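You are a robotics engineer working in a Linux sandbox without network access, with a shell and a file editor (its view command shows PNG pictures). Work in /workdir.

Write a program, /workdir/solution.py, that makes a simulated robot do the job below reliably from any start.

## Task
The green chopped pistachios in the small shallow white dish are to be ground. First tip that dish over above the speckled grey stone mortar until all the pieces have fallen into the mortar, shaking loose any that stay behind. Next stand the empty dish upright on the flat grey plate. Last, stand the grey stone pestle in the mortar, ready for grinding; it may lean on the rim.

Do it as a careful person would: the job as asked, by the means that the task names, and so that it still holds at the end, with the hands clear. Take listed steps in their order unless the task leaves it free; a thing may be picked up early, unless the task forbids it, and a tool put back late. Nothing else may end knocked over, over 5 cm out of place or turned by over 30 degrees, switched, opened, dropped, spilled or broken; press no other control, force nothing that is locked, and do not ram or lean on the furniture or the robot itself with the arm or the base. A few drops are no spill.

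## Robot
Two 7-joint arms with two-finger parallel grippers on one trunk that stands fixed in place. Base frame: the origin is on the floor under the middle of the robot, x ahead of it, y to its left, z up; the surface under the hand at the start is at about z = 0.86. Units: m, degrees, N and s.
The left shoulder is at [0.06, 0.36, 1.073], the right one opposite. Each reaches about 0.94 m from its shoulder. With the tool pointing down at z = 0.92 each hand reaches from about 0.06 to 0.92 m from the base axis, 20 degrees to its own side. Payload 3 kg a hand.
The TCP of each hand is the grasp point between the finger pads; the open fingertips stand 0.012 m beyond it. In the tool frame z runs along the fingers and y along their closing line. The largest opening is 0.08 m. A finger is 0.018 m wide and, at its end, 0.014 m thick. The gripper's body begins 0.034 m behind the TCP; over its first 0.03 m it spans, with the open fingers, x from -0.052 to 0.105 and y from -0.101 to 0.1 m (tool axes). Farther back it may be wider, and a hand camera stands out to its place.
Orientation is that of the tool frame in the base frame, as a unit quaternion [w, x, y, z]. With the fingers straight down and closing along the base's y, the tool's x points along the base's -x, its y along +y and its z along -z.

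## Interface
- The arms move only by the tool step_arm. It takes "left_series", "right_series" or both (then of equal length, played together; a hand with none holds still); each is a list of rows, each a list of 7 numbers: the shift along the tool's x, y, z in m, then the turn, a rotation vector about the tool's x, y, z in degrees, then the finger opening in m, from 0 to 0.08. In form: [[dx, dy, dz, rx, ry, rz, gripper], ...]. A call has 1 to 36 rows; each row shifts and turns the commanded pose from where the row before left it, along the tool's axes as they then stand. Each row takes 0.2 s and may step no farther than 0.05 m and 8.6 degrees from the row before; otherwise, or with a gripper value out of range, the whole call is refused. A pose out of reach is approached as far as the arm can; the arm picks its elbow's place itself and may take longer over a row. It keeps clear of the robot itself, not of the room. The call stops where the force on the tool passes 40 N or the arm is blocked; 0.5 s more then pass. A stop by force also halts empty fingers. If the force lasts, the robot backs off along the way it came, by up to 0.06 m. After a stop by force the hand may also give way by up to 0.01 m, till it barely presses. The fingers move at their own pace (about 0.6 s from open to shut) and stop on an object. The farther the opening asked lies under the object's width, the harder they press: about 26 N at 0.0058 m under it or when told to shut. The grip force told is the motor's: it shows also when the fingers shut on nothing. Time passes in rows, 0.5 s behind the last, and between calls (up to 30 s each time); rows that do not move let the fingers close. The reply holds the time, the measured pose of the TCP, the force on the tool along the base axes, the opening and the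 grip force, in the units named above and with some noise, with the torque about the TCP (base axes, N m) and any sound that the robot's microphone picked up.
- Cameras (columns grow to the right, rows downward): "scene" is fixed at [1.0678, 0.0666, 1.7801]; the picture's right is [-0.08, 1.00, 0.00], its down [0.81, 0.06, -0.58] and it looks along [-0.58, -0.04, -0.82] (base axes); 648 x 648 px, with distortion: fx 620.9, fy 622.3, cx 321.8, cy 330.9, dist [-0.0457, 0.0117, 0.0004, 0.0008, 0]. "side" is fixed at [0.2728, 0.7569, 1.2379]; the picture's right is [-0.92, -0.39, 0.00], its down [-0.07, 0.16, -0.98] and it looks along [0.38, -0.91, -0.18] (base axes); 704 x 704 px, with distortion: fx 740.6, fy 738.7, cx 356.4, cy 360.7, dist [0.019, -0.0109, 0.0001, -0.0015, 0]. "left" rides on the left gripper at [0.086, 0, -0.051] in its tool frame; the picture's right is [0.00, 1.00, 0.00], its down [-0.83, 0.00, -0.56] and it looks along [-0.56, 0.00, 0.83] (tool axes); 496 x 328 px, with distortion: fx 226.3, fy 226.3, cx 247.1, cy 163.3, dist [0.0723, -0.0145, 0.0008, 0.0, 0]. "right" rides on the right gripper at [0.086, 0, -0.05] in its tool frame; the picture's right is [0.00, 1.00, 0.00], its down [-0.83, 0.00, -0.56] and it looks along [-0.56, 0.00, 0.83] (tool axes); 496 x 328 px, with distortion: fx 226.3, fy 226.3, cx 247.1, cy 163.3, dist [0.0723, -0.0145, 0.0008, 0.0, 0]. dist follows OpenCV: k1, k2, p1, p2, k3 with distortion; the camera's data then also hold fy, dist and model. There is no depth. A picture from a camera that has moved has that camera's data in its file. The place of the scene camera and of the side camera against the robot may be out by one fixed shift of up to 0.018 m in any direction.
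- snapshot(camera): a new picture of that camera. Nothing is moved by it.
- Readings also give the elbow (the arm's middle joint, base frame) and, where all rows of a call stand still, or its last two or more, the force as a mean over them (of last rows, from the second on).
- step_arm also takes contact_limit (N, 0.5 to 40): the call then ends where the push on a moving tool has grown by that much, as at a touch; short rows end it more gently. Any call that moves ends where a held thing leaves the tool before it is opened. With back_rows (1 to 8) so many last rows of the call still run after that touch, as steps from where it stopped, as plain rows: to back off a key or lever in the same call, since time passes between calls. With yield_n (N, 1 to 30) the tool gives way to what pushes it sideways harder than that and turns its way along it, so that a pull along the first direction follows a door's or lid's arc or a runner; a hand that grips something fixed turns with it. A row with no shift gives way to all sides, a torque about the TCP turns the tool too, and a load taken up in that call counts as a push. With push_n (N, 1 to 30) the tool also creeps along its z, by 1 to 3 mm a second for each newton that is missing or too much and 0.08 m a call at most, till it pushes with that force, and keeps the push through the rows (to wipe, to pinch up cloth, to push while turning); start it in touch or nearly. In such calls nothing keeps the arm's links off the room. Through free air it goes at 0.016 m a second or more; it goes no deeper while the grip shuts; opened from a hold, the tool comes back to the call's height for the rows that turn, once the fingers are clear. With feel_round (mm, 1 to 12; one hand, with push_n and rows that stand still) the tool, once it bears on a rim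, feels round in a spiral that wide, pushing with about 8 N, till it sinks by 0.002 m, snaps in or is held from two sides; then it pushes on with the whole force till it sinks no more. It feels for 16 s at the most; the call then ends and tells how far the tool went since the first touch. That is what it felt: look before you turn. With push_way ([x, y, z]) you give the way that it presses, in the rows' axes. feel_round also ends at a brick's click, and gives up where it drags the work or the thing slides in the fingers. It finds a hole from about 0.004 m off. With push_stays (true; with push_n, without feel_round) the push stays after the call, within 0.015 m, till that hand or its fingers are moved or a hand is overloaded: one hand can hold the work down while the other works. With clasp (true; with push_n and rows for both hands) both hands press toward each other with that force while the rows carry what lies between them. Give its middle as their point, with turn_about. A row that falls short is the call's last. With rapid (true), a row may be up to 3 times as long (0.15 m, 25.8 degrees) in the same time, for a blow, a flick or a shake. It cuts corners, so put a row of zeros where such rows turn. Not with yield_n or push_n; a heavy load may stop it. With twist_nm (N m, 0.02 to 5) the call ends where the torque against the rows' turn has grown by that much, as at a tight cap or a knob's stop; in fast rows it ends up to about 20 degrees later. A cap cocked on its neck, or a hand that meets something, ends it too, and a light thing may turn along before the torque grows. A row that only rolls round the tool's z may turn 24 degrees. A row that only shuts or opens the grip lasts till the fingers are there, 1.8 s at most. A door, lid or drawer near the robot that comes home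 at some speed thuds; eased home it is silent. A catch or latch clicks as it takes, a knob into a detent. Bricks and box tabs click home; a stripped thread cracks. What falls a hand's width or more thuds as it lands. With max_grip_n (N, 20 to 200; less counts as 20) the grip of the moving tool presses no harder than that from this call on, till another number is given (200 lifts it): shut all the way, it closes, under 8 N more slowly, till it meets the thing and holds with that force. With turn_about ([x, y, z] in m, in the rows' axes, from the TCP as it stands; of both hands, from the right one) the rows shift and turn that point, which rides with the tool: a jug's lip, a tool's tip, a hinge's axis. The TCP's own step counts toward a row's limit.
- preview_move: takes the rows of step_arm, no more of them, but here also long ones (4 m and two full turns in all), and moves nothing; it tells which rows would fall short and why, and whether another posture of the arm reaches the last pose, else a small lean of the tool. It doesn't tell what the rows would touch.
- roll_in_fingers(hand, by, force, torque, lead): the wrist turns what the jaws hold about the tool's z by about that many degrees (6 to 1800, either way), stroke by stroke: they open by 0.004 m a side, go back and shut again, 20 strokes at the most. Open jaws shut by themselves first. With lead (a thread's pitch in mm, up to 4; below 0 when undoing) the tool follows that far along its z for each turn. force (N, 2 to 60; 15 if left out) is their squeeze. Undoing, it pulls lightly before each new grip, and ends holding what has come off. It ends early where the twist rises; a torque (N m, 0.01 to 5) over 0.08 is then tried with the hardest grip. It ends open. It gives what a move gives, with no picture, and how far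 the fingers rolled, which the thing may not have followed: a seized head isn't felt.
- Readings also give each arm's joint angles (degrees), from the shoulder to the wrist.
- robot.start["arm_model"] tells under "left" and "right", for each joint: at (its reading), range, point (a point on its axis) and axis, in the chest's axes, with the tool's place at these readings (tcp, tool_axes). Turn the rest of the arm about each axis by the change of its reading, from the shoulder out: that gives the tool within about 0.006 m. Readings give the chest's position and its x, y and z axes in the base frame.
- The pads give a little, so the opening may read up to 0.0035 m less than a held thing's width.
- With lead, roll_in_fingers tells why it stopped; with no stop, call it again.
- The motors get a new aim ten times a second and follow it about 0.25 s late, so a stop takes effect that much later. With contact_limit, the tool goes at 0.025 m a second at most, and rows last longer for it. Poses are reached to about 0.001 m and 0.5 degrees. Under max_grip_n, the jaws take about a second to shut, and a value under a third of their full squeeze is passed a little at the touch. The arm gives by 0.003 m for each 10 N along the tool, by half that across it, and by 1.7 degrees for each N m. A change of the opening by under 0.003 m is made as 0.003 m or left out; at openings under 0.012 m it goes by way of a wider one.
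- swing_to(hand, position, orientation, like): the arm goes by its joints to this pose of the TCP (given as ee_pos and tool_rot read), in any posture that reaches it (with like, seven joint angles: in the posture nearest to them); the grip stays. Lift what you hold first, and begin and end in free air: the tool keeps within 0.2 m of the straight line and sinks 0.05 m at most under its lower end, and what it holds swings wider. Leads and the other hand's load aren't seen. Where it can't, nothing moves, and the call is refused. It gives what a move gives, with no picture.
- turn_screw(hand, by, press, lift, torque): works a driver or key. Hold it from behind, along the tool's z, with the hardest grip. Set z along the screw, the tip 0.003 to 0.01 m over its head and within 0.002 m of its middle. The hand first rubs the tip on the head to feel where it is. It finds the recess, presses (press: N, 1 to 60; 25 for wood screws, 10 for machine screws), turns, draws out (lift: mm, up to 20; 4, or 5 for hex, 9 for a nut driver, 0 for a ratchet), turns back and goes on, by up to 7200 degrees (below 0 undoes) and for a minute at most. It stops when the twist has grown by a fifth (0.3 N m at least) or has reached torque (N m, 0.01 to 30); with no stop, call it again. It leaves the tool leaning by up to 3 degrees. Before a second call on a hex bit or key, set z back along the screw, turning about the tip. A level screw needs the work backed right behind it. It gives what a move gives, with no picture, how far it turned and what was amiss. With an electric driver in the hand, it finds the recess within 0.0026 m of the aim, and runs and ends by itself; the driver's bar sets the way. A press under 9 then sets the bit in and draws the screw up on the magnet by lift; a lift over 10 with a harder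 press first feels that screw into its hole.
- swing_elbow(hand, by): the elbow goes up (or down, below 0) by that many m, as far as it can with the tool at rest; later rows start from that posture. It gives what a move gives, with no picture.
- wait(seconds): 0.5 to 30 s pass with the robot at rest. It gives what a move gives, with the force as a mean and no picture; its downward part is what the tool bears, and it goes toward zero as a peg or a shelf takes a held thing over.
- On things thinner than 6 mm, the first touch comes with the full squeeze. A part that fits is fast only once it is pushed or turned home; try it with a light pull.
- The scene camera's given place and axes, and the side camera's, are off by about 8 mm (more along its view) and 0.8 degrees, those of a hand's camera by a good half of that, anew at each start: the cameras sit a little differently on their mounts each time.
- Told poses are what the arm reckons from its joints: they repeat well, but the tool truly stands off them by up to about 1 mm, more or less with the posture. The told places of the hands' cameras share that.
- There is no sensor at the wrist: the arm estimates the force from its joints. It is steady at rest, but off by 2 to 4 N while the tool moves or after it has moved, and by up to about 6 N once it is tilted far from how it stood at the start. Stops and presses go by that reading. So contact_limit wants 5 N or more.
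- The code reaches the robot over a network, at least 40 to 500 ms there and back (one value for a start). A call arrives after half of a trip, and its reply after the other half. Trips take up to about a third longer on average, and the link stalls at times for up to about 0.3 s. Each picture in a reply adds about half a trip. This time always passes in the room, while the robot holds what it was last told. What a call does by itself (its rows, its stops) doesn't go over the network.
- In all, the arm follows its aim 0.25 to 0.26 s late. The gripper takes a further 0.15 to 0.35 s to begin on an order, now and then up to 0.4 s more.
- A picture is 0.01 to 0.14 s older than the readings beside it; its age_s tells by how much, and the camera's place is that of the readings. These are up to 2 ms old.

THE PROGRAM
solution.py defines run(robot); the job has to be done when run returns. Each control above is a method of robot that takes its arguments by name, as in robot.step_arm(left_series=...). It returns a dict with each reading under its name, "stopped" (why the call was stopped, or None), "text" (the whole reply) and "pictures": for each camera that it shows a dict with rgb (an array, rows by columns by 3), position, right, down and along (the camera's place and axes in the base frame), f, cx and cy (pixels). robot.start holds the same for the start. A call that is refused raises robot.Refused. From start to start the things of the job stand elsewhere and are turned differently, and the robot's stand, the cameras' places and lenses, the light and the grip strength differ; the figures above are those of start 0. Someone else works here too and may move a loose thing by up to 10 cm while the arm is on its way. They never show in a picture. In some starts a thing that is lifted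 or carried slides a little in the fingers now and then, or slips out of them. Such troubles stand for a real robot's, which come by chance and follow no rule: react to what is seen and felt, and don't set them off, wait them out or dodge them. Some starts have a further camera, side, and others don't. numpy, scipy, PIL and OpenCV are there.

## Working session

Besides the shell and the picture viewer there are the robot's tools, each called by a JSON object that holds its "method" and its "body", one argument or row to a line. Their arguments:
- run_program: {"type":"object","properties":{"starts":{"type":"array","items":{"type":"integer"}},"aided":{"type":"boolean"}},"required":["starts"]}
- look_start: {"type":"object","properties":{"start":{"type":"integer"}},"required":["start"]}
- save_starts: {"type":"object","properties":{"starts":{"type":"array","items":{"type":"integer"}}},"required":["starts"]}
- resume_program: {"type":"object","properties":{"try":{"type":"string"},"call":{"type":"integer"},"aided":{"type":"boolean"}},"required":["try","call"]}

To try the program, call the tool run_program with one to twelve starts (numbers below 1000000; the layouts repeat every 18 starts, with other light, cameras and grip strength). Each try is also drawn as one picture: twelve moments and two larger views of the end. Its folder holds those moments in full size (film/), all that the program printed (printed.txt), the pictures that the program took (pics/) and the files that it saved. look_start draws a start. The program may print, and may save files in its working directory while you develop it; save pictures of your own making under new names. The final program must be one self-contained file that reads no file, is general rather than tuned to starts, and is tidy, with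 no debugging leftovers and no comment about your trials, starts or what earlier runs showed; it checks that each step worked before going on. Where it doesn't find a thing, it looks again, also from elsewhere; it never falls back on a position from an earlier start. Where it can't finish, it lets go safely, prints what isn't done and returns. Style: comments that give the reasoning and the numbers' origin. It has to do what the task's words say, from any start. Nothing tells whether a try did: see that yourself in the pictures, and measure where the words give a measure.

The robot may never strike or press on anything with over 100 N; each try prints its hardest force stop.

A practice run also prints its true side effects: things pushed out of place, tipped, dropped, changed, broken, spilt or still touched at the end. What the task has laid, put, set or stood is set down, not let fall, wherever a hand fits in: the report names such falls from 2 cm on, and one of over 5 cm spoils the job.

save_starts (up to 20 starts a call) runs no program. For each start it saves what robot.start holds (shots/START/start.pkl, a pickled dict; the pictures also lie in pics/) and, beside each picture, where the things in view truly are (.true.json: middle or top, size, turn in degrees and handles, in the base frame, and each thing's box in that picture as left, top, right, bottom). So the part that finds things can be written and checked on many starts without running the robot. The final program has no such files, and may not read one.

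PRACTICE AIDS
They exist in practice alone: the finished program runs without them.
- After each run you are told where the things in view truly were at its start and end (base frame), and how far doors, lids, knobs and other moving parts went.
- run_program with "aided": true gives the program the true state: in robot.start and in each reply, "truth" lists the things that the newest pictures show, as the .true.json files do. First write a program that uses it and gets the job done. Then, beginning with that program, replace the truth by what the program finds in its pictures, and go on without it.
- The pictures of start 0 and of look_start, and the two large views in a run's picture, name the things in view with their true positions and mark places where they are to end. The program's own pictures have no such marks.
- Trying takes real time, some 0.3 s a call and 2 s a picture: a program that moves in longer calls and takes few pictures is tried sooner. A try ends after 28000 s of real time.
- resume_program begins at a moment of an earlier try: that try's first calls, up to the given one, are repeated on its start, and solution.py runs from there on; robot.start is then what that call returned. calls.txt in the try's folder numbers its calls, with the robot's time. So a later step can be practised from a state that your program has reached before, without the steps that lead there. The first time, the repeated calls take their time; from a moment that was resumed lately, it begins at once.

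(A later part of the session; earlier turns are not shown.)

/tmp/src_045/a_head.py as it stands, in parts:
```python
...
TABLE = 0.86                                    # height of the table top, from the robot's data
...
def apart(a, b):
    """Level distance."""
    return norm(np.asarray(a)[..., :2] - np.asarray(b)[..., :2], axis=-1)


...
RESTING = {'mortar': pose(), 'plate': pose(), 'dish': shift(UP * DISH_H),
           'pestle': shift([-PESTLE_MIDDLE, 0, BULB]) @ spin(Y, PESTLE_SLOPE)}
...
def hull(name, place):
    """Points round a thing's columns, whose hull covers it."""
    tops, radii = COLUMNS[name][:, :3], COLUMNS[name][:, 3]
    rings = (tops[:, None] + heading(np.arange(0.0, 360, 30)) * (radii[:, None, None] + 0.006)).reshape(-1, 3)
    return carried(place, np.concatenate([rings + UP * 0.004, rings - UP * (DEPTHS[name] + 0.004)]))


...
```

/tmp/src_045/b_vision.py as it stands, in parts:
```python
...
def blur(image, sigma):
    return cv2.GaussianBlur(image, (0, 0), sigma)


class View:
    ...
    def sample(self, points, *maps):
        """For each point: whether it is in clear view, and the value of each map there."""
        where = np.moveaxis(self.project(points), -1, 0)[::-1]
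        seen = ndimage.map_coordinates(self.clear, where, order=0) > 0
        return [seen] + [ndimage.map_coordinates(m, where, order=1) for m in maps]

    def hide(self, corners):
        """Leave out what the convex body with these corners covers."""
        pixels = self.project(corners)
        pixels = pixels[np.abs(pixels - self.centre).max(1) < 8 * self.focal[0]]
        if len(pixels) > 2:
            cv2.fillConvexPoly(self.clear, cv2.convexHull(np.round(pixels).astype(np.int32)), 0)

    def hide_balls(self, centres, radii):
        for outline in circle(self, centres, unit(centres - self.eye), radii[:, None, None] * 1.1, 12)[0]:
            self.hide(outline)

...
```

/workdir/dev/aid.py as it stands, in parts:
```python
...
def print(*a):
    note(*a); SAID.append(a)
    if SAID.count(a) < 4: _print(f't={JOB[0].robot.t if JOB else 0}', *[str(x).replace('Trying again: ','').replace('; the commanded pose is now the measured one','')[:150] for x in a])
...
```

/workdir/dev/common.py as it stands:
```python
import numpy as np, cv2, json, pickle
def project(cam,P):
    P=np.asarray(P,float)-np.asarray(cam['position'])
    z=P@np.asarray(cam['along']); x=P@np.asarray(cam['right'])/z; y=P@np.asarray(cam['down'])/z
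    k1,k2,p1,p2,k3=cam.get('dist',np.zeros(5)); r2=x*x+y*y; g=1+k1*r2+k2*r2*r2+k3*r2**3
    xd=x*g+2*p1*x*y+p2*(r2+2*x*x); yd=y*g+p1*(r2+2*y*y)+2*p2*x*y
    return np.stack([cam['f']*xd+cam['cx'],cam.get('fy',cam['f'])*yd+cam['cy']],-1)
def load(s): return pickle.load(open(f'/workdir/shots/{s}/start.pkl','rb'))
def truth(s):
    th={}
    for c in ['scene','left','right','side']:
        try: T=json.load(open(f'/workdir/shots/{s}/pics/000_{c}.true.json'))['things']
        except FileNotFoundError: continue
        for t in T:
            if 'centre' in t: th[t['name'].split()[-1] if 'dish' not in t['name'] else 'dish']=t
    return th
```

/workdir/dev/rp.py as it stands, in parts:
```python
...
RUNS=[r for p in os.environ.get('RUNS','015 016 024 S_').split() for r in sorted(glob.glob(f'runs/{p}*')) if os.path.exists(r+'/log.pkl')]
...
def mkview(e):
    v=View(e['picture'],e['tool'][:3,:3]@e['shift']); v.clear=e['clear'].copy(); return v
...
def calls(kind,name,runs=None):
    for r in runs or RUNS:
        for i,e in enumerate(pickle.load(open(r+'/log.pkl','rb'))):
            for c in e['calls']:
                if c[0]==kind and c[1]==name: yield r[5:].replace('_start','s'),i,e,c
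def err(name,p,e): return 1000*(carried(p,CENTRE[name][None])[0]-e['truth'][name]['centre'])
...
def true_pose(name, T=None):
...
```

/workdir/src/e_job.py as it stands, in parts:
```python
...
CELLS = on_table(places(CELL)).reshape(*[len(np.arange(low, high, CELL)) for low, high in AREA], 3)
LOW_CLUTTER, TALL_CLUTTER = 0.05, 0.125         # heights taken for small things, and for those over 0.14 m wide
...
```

View /workdir/pics/a.png

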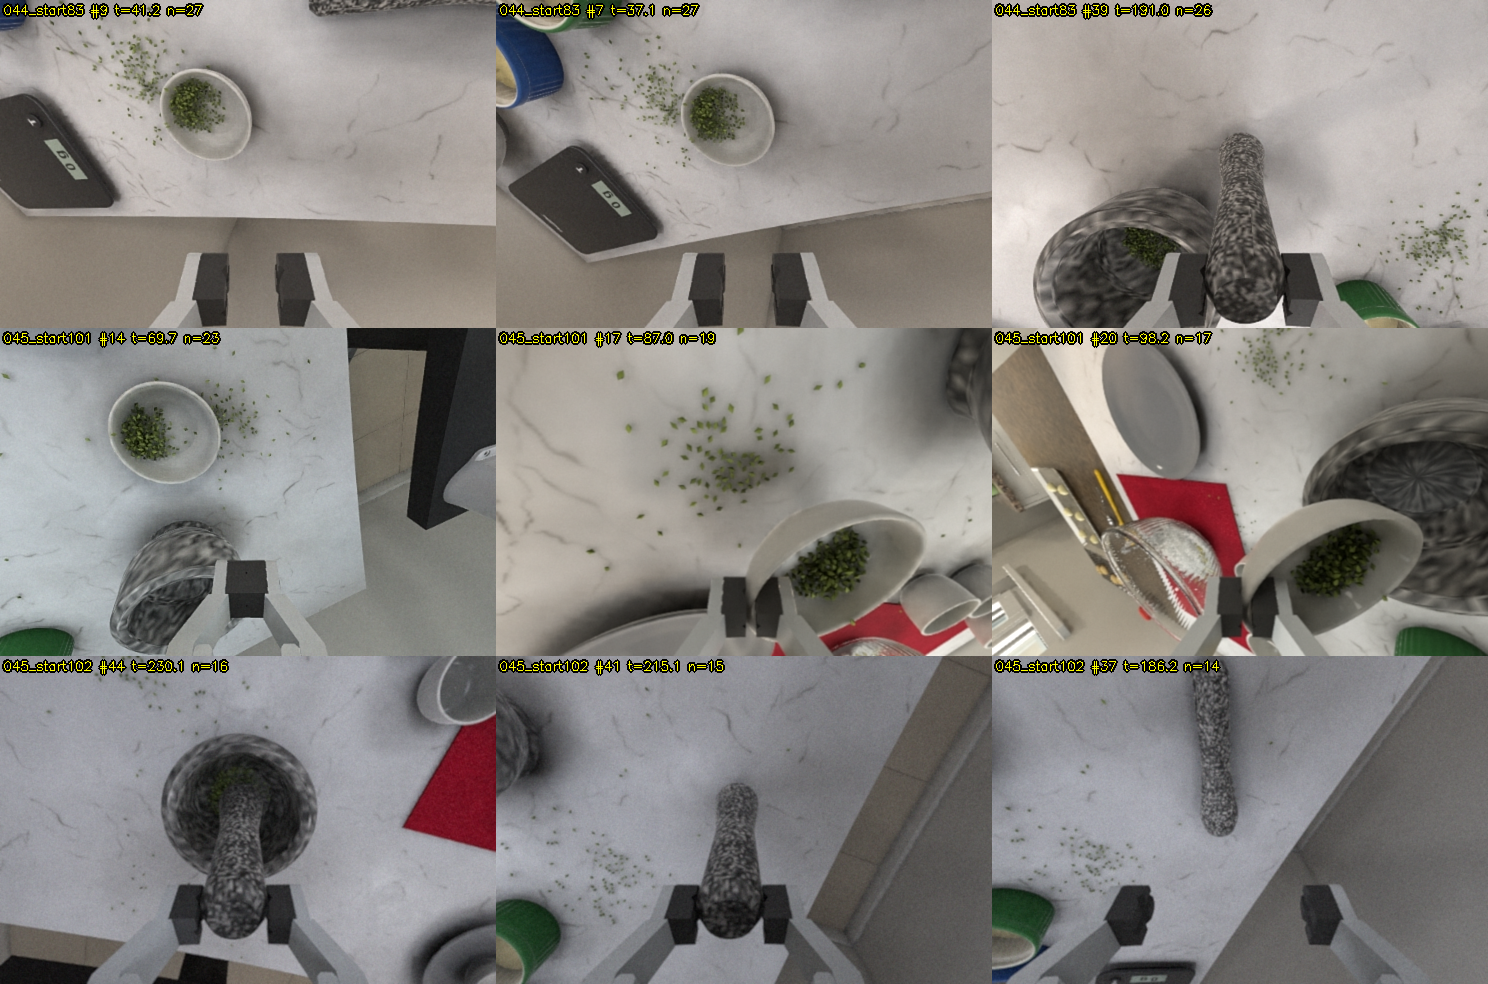

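```bash
cd /workdir; ls runs/045_start101; grep -l -i "mortar is no longer\|plate is no longer\|dish is no longer\|mortar has moved\|mortar.*moved" runs/0*/printed.txt runs/0*/trace.txt 2>/dev/null | head -20; grep -h "no longer" runs/0*/printed.txt | sed 's/t=[0-9.]* //' | sort | uniq -c; head -c 600 runs/045_start101/calls.txt
```

```text
calls.txt
film
film.png
log.pkl
maps.pkl
pics
printed.txt
solution.py
trace.txt
      7 Trying again: the pestle is no longer where it was.
      5 take the pestle is no longer where it was
     36 the pestle is no longer where it was.
1 3.3 s preview_move
2 5.9 s step_arm
3 6.0 s preview_move
4 8.7 s step_arm
5 10.0 s step_arm
6 10.1 s snapshot
7 11.7 s step_arm
8 11.8 s snapshot
9 12.6 s step_arm
10 14.8 s step_arm
11 16.9 s step_arm
12 18.5 s step_arm
13 18.6 s snapshot
14 19.0 s preview_move
15 21.4 s step_arm
16 21.4 s preview_move
17 26.4 s step_arm
18 26.4 s snapshot
19 26.7 s snapshot
20 27.7 s step_arm
21 28.5 s step_arm
22 29.2 s step_arm
23 29.4 s preview_move
24 33.5 s step_arm
25 33.6 s preview_move
26 39.9 s step_arm
27 40.0 s snapshot
28 41.9 s step_arm
29 42.7 s step_arm
30 43.8 s step_arm
31 45.4 s step_arm
```

```bash
cd /workdir; cat dev/tr.sh; cat dev/air.py; grep -v "^  *find\|^  *pieces" runs/045_start101/trace.txt | cut -c1-150 | sed 's/ F=\[[^]]*\]//; s/ q=\[[^]]*\]*//' | head -60
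```

```text
#!/bin/bash
# tr.sh RUN from to : trace between two times, shortened
awk -v a=$2 -v b=$3 '/^t=/{t=substr($1,3)+0} t>=a&&t<=b' runs/$1/trace.txt | sed -E 's/ q=\[[^]]*\]//; s/ cpu=[0-9.]+//; s/ +/ /g; s/stand_pestle/sp/g; s/stand_dish/sd/g' | grep -v "${4:-XXXX}" | cut -c1-210
import re,glob,sys,numpy as np
H=[]
for r in sorted(r for p in sys.argv[1].split() for r in glob.glob(f'runs/{p}_start*/trace.txt')):
    cur=None; name=r[5:-10].replace('_start','s'); holds=[]
    for l in open(r):
        m=re.match(r't=([\d.]+) (\w) (\S+) n=(\d+) p=\[([^]]*)\] w=([\d.]+)',l)
        if m:
            t,tag,n,w=float(m[1]),m[3],int(m[4]),float(m[6]); z=float(m[5].split(',')[2]); tilt=re.search(r'tilt=(\d+)',l)
            if tilt and w<.012 and ('pour' in tag or 'stand_dish' in tag or 'recover' in tag):
                if cur is None: cur=dict(name=name,L=[],side=m[2]); holds.append(cur)
                cur['L'].append([t,w*1e3,z,int(tilt[1]),n,tag,0])
            elif cur and m[2]==cur['side']: cur=None
        m=re.search(r'held dish .*moved=\[(.*)\]',l)
        if m and cur: cur['L'][-1][6]=float(m[1].split()[2])
    H+=holds
tot=0; out=[]
for h in H:
    L=h['L']; poured=any(x[3]>100 for x in L[:-1]); lost=L[-1][1]<1.0
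    if len(L)<3: continue
    ev=L[0][1]-min(x[1] for x in L if x[1]>1)>.45 or max(x[6] for x in L)>4 if L[0][1]>1 else False
    if ev or lost: print(h['name'],'LOST' if lost else '', ' '.join(f"{x[0]-L[0][0]:.0f}:{x[1]:.1f}"+(f"/{x[6]:.0f}" if x[6]>3 else '')+('P' if x[3]>100 else '') for i,x in enumerate(L) if i==0 or i==len(L)-1 or x[3]>100 or abs(x[1]-L[i-1][1])>.15 or x[6]>3))
    if poured and not lost:
        i=[k for k,x in enumerate(L) if x[3]>100][0]; low=[x for x in L[i:] if x[2]<.94]
        if low: out.append((L[i-1][0]-L[0][0],L[i][0]-L[i-1][0],low[0][0]-L[i][0]))
print(len(out),'pours; lift->last look, pour, pour->low',np.percentile(out,[10,50,90],axis=0).round(1).T.tolist())
t=5.9 r stand_by<set_out<take<pour n=9 p=[0.5603, -0.1913, 1.1761] w=0.08 G=0.1   
t=8.7 l set_out<take<pour n=10 p=[0.7845, 0.254, 1.0192] w=0.08 G=0.2   
t=10.0 l grip<take<pour n=1 p=[0.7846, 0.2538, 1.0194] w=0.0183 G=0.1   
t=11.7 l take<pour n=5 p=[0.8157, 0.2445, 0.9289] w=0.0183 G=0.2   
t=12.6 l take<pour n=1 p=[0.8156, 0.2442, 0.9284] w=0.0183 G=0.0   
t=14.8 l take<pour n=7 p=[0.8258, 0.2394, 0.8903] w=0.0183 G=0.0   
t=16.9 l grip<take<pour n=1 p=[0.8258, 0.2395, 0.8902] w=0.0041 G=17.3   
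t=18.5 l take<pour n=5 p=[0.8254, 0.2399, 0.9197] w=0.0041 G=17.5 held err=[ 0.8 -0.5  0.5] tilt=1  
    held dish #4 q=1.00 err=[ 0.9 -0.9 -0.6] moved=[0.2 0.  1.2] cpu=0.2
t=21.4 r stand_by<set_out<carry<pour n=9 p=[0.6816, -0.2233, 1.1753] w=0.08 G=0.0   
t=26.4 l set_out<carry<pour n=22 p=[0.708, 0.0638, 1.0162] w=0.0026 G=16.6 held err=[0.2 0.4 5.8] tilt=1  
    held dish #5 q=1.00 err=[-1.1 -0.9 -0.1] moved=[0.6 0.  7.3] cpu=0.2
Trying again: the dish has shifted in the fingers.
t=27.7 l grip<recover n=1 p=[0.7082, 0.0641, 1.0162] w=0.0026 G=16.2 held err=[-0.8 -0.6 -0.1] tilt=1  
t=28.5 l recover n=1 p=[0.7079, 0.0641, 1.0263] w=0.0026 G=16.9 held err=[-1.1 -0.6 -0. ] tilt=1  
t=29.2 l recover n=1 p=[0.7079, 0.0643, 1.0308] w=0.0026 G=16.7 held err=[-1.  -0.5  0.5] tilt=1  
t=33.5 r stand_by<set_out<carry<set_down<let_go<recover n=18 p=[0.3793, -0.4798, 1.2224] w=0.08 G=0.1
t=39.9 l set_out<carry<set_down<let_go<recover n=28 p=[0.5391, -0.1337, 1.0179] w=0.0026 G=16.5
    held dish #7 q=1.00 err=[-1.5  1.2 -1. ] moved=[-1.2  0.   7.9] cpu=0.2
t=41.9 l set_down<let_go<recover n=6 p=[0.5418, -0.1023, 0.9211] w=0.0 G=22.7 held err=[ 0.7
Trying again: the left arm stopped: stopped in row 6 (left hand): the held thing left the tool; the commanded pose is now the measured one.
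t=42.7 l grip<recover n=1 p=[0.5418, -0.1022, 0.9211] w=0.0 G=22.2 held err=[ 0.7 32.8 24.3]
t=43.8 l grip<recover n=1 p=[0.5418, -0.1023, 0.9211] w=0.0151 G=0.0   
t=45.4 l recover n=5 p=[0.5418, -0.1293, 1.016] w=0.0151 G=0.1   
t=50.6 l stand_by<set_out<take<pour n=19 p=[0.5983, 0.1702, 1.1047] w=0.0151 G=0.0   
t=55.0 r set_out<take<pour n=19 p=[0.6147, -0.112, 1.0179] w=0.08 G=0.0   
t=56.4 r grip<take<pour n=1 p=[0.6148, -0.1122, 1.0183] w=0.018 G=0.0   
t=58.1 r take<pour n=5 p=[0.5896, -0.1079, 0.9275] w=0.018 G=0.1   
t=58.9 r take<pour n=1 p=[0.5896, -0.1099, 0.9274] w=0.018 G=0.0   
t=61.1 r take<pour n=7 p=[0.5793, -0.1063, 0.8894] w=0.018 G=0.0   
t=63.0 r grip<take<pour n=1 p=[0.5793, -0.1069, 0.8897] w=0.0041 G=17.3   
t=64.5 r take<pour n=5 p=[0.5795, -0.1071, 0.9192] w=0.0041 G=18.2 held err=[-0.9 -0.6 -0.2] tilt=
    held dish #12 q=1.00 err=[-1.1 -1.2 -0.3] moved=[1.3 0.  0.2] cpu=0.1
t=67.4 l stand_by<set_out<carry<pour n=9 p=[0.6838, 0.2639, 1.176] w=0.0151 G=0.0   
t=68.9 r set_out<carry<pour n=13 p=[0.6049, -0.089, 1.0251] w=0.0017 G=0.1 held err=[-55.6  42.8 13
Trying again: the right arm stopped: stopped in row 5 (right hand): the held thing left the tool; the commanded pose is now the measured one.
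t=69.7 r grip<recover n=1 p=[0.605, -0.0889, 1.0252] w=0.0 G=22.6 held err=[-55.5  42.8 135.8] tilt
t=72.9 r stand_by<set_out<take<pour n=9 p=[0.6845, -0.2206, 1.1756] w=0.0 G=22.9   
t=77.3 l set_out<take<pour n=19 p=[0.555, -0.1592, 1.0183] w=0.0151 G=0.1   
t=78.6 l grip<take<pour n=1 p=[0.5554, -0.159, 1.0186] w=0.018 G=0.0   
t=80.3 l take<pour n=5 p=[0.5789, -0.1434, 0.9279] w=0.018 G=0.1   
t=81.2 l take<pour n=1 p=[0.5775, -0.1437, 0.9274] w=0.018 G=0.0   
t=83.4 l take<pour n=7 p=[0.5871, -0.1385, 0.8888] w=0.018 G=0.0   
t=85.5 l grip<take<pour n=1 p=[0.5873, -0.1383, 0.8896] w=0.0041 G=17.7   
t=87.0 l take<pour n=5 p=[0.5874, -0.1386, 0.9197] w=0.0041 G=17.8 held err=[0.8 0.7 0.5] tilt=1  
    held dish #17 q=1.00 err=[0.6 1.1 0.6] moved=[ 0.2  0.  -0.1] cpu=0.2
t=91.6 r stand_by<set_out<carry<pour n=18 p=[0.3791, -0.4802, 1.2229] w=0.0 G=22.0   
t=94.8 l set_out<carry<pour n=13 p=[0.6714, -0.0283, 1.0155] w=0.0041 G=17.4 held err=[0.2 1.1 0.4]
    held dish #18 q=1.00 err=[ 0.1  1.2 -0. ] moved=[0.5 0.  0.4] cpu=0.2
t=98.2 l pour n=11 p=[0.6723, -0.0292, 1.0463] w=0.0041 G=16.8 held err=[-0.1  0.4 -0.5] tilt=50  
    held dish #20 q=1.00 err=[-0.8  0.5 -0.6] moved=[1.2 0.  0.6] cpu=0.2
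t=106.0 l pour n=33 p=[0.698, 0.0654, 1.0843] w=0.0041 G=17.0 held err=[-1.6  0.   0.2] tilt=128 
    held dish #22 q=1.00 err=[-2.4  1.5 -0.3] moved=[ 2.2  0.  -0.8] cpu=0.1
t=109.6 l pour n=13 p=[0.6732, -0.0307, 1.0437] w=0.0041 G=17.7 held err=[-1.6  1.9 -0.1] tilt=50  
    held dish #23 q=1.00 err=[-0.1  0.8 -1.2] moved=[0.8 0.  0.6] cpu=0.2
t=114.6 r stand_by<set_out<carry<set_down<stand_dish n=18 p=[0.6034, -0.543, 1.1771] w=0.0 G=23.0
t=121.2 l set_out<carry<set_down<stand_dish n=30 p=[0.5675, -0.2404, 1.015] w=0.0026 G=15.9 held 
    held dish #25 q=1.00 err=[ 0.4 -1.4  0.2] moved=[-0.5  0.   7.9] cpu=0.2
t=123.1 l set_down<stand_dish n=5 p=[0.5926, -0.26, 0.9271] w=0.0026 G=16.1 held err=[ 0.7 -1.6 -0.
    held dish #27 q=1.00 err=[ 0.5 -1.5  1.1] moved=[-0.2  0.   7.2] cpu=0.2
```

```bash
cd /workdir; export OMP_NUM_THREADS=1; cat > dev/own2.py <<'E'
exec(open('dev/rp.py').read())
R=[]
for r,i,e,c in calls('find','mortar'):
    st=c[3]
    if st['held']=='pestle' and np.allclose(st['holder_pose'],e['tool']):
        R.append((round(e['tool'][2,3],3),round(c[4][1],2),round(norm(err('mortar',c[4][0],e)[:2]))))
R.sort(); R=np.array(R); lo=R[R[:,0]<1.06]; hi=R[R[:,0]>=1.06]
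for a in lo,hi: print(len(a),(a[:,1]>=1).sum(),((a[:,1]<1)&(a[:,1]>.1)&(a[:,2]<12)).sum(), np.percentile(a[:,2],[50,90,100]))
E
RUNS="043 044 045" python3 dev/own2.py; grep -n -i "mortar" runs/00[1-9]*/printed.txt | grep -i "mov" | head
```

```text
27 24 3 [1.  2.4 3. ]
27 27 0 [1. 3. 4.]
runs/002_start0/printed.txt:50:{'dish': {'name': 'dish of chopped pistachios', 'centre': [0.529, 0.045, 1.039], 'size': [0.085, 0.083, 0.03], 'yaw': 15.0, 'tilt': 4, 'foot_top_z': [1.02, 1.058]}, 'mortar': {'name': 'mortar', 'centre': [0.546, 0.083, 0.905], 'size': [0.13, 0.127, 0.09], 'yaw': 17.0, 'tilt': 0, 'foot_top_z': [0.86, 0.95]}, 'plate': {'name': 'side plate', 'centre': [0.545, -0.225, 0.87], 'size': [0.2, 0.197, 0.02], 'yaw': 159.0, 'tilt': 0, 'foot_top_z': [0.86, 0.88]}, 'pestle': {'name': 'pestle', 'centre': [0.776, 0.217, 0.879], 'size': [0.151, 0.039, 0.039], 'yaw': 166.0, 'tilt': 0, 'foot_top_z': [0.86, 0.899], 'handles': [[0.805, 0.209, 0.876]]}, 'bowl': {'name': 'pinch bowl', 'centre': [0.863, -0.061, 0.881], 'size': [0.064, 0.063, 0.042], 'yaw': -90.0, 'tilt': 0, 'foot_top_z': [0.86, 0.902]}, 'semolina': {'name': 'ramekin of semolina', 'centre': [0.92, 0.16, 0.883], 'size': [0.09, 0.088, 0.046], 'yaw': -90.0, 'tilt': 0, 'foot_top_z': [0.86, 0.906]}, 'drawer': {'name': 'utensil drawer', 'centre': [0.663, 0.01, 0.742], 'handles': [[0.45, 0.01, 0.76]], 'moves': 'slides', 'axis': [-1.0, 0.0, 0.0], 'now': 0.0, 'shut_open': [0.0, 0.34]}, 'ramekin': {'name': 'fluted ramekin', 'centre': [0.937, -0.03, 0.879], 'size': [0.066, 0.065, 0.038], 'yaw': -90.0, 'tilt': 0, 'foot_top_z': [0.86, 0.898]}, 'flour': {'name': 'ramekin of gram flour', 'centre': [1.04, 0.17, 0.883], 'size': [0.09, 0.088, 0.046], 'yaw': -90.0, 'tilt': 0, 'foot_top_z': [0.86, 0.906]}, 'button': {'name': 'kitchen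 scale tare button', 'centre': [1.084, 0.295, 0.879], 'handles': [[1.084, 0.295, 0.881]], 'moves': 'slides', 'axis': [0.0, 0.0, -1.0], 'now': -0.0, 'shut_open': [0.0, 0.002]}, 'mat': {'name': 'place mat', 'centre': [0.96, -0.266, 0.861], 'corners': [[1.2, -0.433, 0.862], [1.2, -0.1, 0.862], [0.72, -0.1, 0.862], [0.72, -0.433, 0.862]], 'top_z': 0.862, 'own_corners': [[0.72, -0.1, 0.862], [0.72, -0.433, 0.862], [1.2, -0.433, 0.862], [1.2, -0.1, 0.862]], 'lies_open': 1.0}}
```

```bash
cd /workdir; export OMP_NUM_THREADS=1
cat > dev/lit.py <<'E'
exec(open('dev/rp.py').read())
def crumbs(v,win=15,d=.1,b=.05,r=0.,sig=10):
    top=cv2.morphologyEx(v.light,cv2.MORPH_CLOSE,np.ones((win,win)))
    over_red,over_blue=[t-cv2.morphologyEx(blur(t,1.5),cv2.MORPH_OPEN,np.ones((win,win))) for t in v.tint]
    return np.float32((top-v.light>d)&(over_blue>b)&(over_red>r))
def c2(v,win=15,d=.1,b=.05):
    top=cv2.morphologyEx(v.light,cv2.MORPH_CLOSE,np.ones((win,win))); dark=top-v.light>d
    w=np.float32(~dark); over_red,over_blue=[t-blur(t*w,8)/(blur(w,8)+1e-3) for t in v.tint]
    return np.float32(dark&(over_blue>b)&(over_red>0))
def c3(v,win=15,d=.1,b=.05):
    top=cv2.morphologyEx(v.light,cv2.MORPH_CLOSE,np.ones((win,win))); dark=top-v.light>d
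    w=np.float32(~dark); over_red,over_blue=[t-blur(t*w,8)/(blur(w,8)+1e-3) for t in v.tint]
    return np.float32(dark&(over_blue>b)&(over_red>0.2*over_blue)&(over_red<over_blue))
D={'old':lambda v:v.crumbs,'c2':c2,'c3':c3,'c3b':lambda v:c3(v,b=.07)}
out={}
for r in RUNS:
    L=pickle.load(open(r+'/log.pkl','rb')); low=pickle.load(open(r+'/maps.pkl','rb')); lit={k:np.zeros(CELLS.shape[:2]) for k in D}; peak={k:(0,0) for k in D}
    for i,e in enumerate(L):
        if i<2 or not all(n in e['truth'] for n in RESTING): continue
        v=mkview(e)
        for n in RESTING:
            p=true_pose(n,e['truth'])
            if n=='dish' and e['truth'][n]['tilt']>10: v.hide_balls(np.array([e['truth'][n]['centre']]),np.array([.05]))
            else: v.hide(hull(n,p))
        cov=.015+LOW_CLUTTER*apart(CELLS,v.eye)/(v.eye[2]-TABLE)
        near=(norm(CELLS-v.eye,axis=-1)<.33)&(low[0]>cov)&(low[2]>.01)
        if not near.any(): continue
        for k,f in D.items():
            s,c=v.sample(CELLS[near],blur(f(v),2)); lit[k][near]=np.where(s,c*2,lit[k][near]); peak[k]=max(peak[k],(round(lit[k].sum(),1),i))
    print(r[5:],' '.join(f'{k}: {peak[k][0]}#{peak[k][1]} end {lit[k].sum():.1f} |' for k in D),flush=True)
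E
(RUNS="044" python3 dev/lit.py > /tmp/l1 & RUNS="045" python3 dev/lit.py > /tmp/l2; wait); cat /tmp/l1 /tmp/l2
```

```text
044_start10 old: 0.0#30 end 0.0 | c2: 0.0#30 end 0.0 | c3: 0.0#30 end 0.0 | c3b: 0.0#30 end 0.0 |
044_start12 old: 0.0#41 end 0.0 | c2: 0.0#41 end 0.0 | c3: 0.0#41 end 0.0 | c3b: 0.0#41 end 0.0 |
044_start13 old: 0.0#34 end 0.0 | c2: 0.0#34 end 0.0 | c3: 0.0#34 end 0.0 | c3b: 0.0#34 end 0.0 |
044_start15 old: 0.0#30 end 0.0 | c2: 0.0#30 end 0.0 | c3: 0.0#30 end 0.0 | c3b: 0.0#30 end 0.0 |
044_start16 old: 0.0#47 end 0.0 | c2: 0.0#47 end 0.0 | c3: 0.0#47 end 0.0 | c3b: 0.0#47 end 0.0 |
044_start2 old: 0.0#42 end 0.0 | c2: 0.0#42 end 0.0 | c3: 0.0#42 end 0.0 | c3b: 0.0#42 end 0.0 |
044_start4 old: 0.0#32 end 0.0 | c2: 0.0#32 end 0.0 | c3: 0.0#32 end 0.0 | c3b: 0.0#32 end 0.0 |
044_start7 old: 0.0#35 end 0.0 | c2: 0.0#35 end 0.0 | c3: 0.0#35 end 0.0 | c3b: 0.0#35 end 0.0 |
044_start83 old: 32.2#45 end 32.2 | c2: 45.3#45 end 45.3 | c3: 28.1#45 end 28.1 | c3b: 21.1#13 end 20.8 |
044_start9 old: 0.0#30 end 0.0 | c2: 0.0#30 end 0.0 | c3: 0.0#30 end 0.0 | c3b: 0.0#30 end 0.0 |
045_start100 old: 0.0#30 end 0.0 | c2: 0.0#30 end 0.0 | c3: 0.0#30 end 0.0 | c3b: 0.0#30 end 0.0 |
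045_start101 old: 49.3#23 end 48.0 | c2: 80.3#46 end 80.3 | c3: 47.7#29 end 47.3 | c3b: 38.2#29 end 35.0 |
045_start102 old: 40.5#55 end 40.5 | c2: 40.4#55 end 40.4 | c3: 30.5#55 end 30.5 | c3b: 15.8#55 end 15.8 |
045_start103 old: 0.3#20 end 0.0 | c2: 0.1#20 end 0.0 | c3: 0.1#20 end 0.0 | c3b: 0.0#39 end 0.0 |
045_start104 old: 0.0#29 end 0.0 | c2: 0.0#29 end 0.0 | c3: 0.0#29 end 0.0 | c3b: 0.0#29 end 0.0 |
045_start105 old: 0.0#43 end 0.0 | c2: 0.0#43 end 0.0 | c3: 0.0#43 end 0.0 | c3b: 0.0#43 end 0.0 |
045_start106 old: 0.0#59 end 0.0 | c2: 0.0#59 end 0.0 | c3: 0.0#59 end 0.0 | c3b: 0.0#59 end 0.0 |
045_start107 old: 0.0#41 end 0.0 | c2: 0.0#41 end 0.0 | c3: 0.0#41 end 0.0 | c3b: 0.0#41 end 0.0 |
045_start108 old: 0.0#55 end 0.0 | c2: 0.0#55 end 0.0 | c3: 0.0#55 end 0.0 | c3b: 0.0#55 end 0.0 |
045_start109 old: 0.0#46 end 0.0 | c2: 0.0#46 end 0.0 | c3: 0.0#46 end 0.0 | c3b: 0.0#46 end 0.0 |
045_start110 old: 0.0#30 end 0.0 | c2: 0.0#30 end 0.0 | c3: 0.0#30 end 0.0 | c3b: 0.0#30 end 0.0 |
045_start111 old: 122.3#7 end 122.3 | c2: 127.6#7 end 127.6 | c3: 21.9#7 end 21.9 | c3b: 21.1#7 end 21.1 |
```

```bash
cd /workdir; export OMP_NUM_THREADS=1; sed -i "s/^D=.*/D={'c2':c2,'a':lambda v:c2(v,d=.08,b=.035),'b':lambda v:c2(v,d=.06,b=.03),'c':lambda v:c2(v,d=.1,b=.025)}/" dev/lit.py; (RUNS="044" python3 dev/lit.py > /tmp/l1 & RUNS="045_start10" python3 dev/lit.py > /tmp/l2; wait); cat /tmp/l1 /tmp/l2 | sed 's/#[0-9]*//g'
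```

```text
044_start10 c2: 0.0 end 0.0 | a: 0.0 end 0.0 | b: 0.0 end 0.0 | c: 0.0 end 0.0 |
044_start12 c2: 0.0 end 0.0 | a: 0.1 end 0.0 | b: 0.2 end 0.0 | c: 0.1 end 0.0 |
044_start13 c2: 0.0 end 0.0 | a: 0.0 end 0.0 | b: 0.1 end 0.0 | c: 0.2 end 0.0 |
044_start15 c2: 0.0 end 0.0 | a: 0.0 end 0.0 | b: 0.1 end 0.0 | c: 0.3 end 0.0 |
044_start16 c2: 0.0 end 0.0 | a: 0.0 end 0.0 | b: 0.0 end 0.0 | c: 0.0 end 0.0 |
044_start2 c2: 0.0 end 0.0 | a: 0.1 end 0.0 | b: 0.1 end 0.0 | c: 0.2 end 0.0 |
044_start4 c2: 0.0 end 0.0 | a: 0.0 end 0.0 | b: 0.0 end 0.0 | c: 0.1 end 0.0 |
044_start7 c2: 0.0 end 0.0 | a: 0.0 end 0.0 | b: 0.0 end 0.0 | c: 0.0 end 0.0 |
044_start83 c2: 45.3 end 45.3 | a: 60.6 end 60.6 | b: 68.1 end 68.1 | c: 60.2 end 60.2 |
044_start9 c2: 0.0 end 0.0 | a: 0.0 end 0.0 | b: 0.0 end 0.0 | c: 0.0 end 0.0 |
045_start100 c2: 0.0 end 0.0 | a: 0.0 end 0.0 | b: 0.0 end 0.0 | c: 0.0 end 0.0 |
045_start101 c2: 80.3 end 80.3 | a: 101.6 end 101.6 | b: 116.7 end 116.7 | c: 99.6 end 99.6 |
045_start102 c2: 40.4 end 40.4 | a: 66.2 end 66.2 | b: 79.7 end 79.7 | c: 71.8 end 71.8 |
045_start103 c2: 0.1 end 0.0 | a: 0.4 end 0.1 | b: 1.3 end 0.1 | c: 1.1 end 0.0 |
045_start104 c2: 0.0 end 0.0 | a: 0.0 end 0.0 | b: 0.0 end 0.0 | c: 0.0 end 0.0 |
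045_start105 c2: 0.0 end 0.0 | a: 0.0 end 0.0 | b: 0.0 end 0.0 | c: 0.0 end 0.0 |
045_start106 c2: 0.0 end 0.0 | a: 0.0 end 0.0 | b: 0.0 end 0.0 | c: 0.0 end 0.0 |
045_start107 c2: 0.0 end 0.0 | a: 0.0 end 0.0 | b: 0.1 end 0.1 | c: 0.1 end 0.0 |
045_start108 c2: 0.0 end 0.0 | a: 0.0 end 0.0 | b: 0.0 end 0.0 | c: 0.0 end 0.0 |
045_start109 c2: 0.0 end 0.0 | a: 0.0 end 0.0 | b: 0.0 end 0.0 | c: 0.2 end 0.0 |
```

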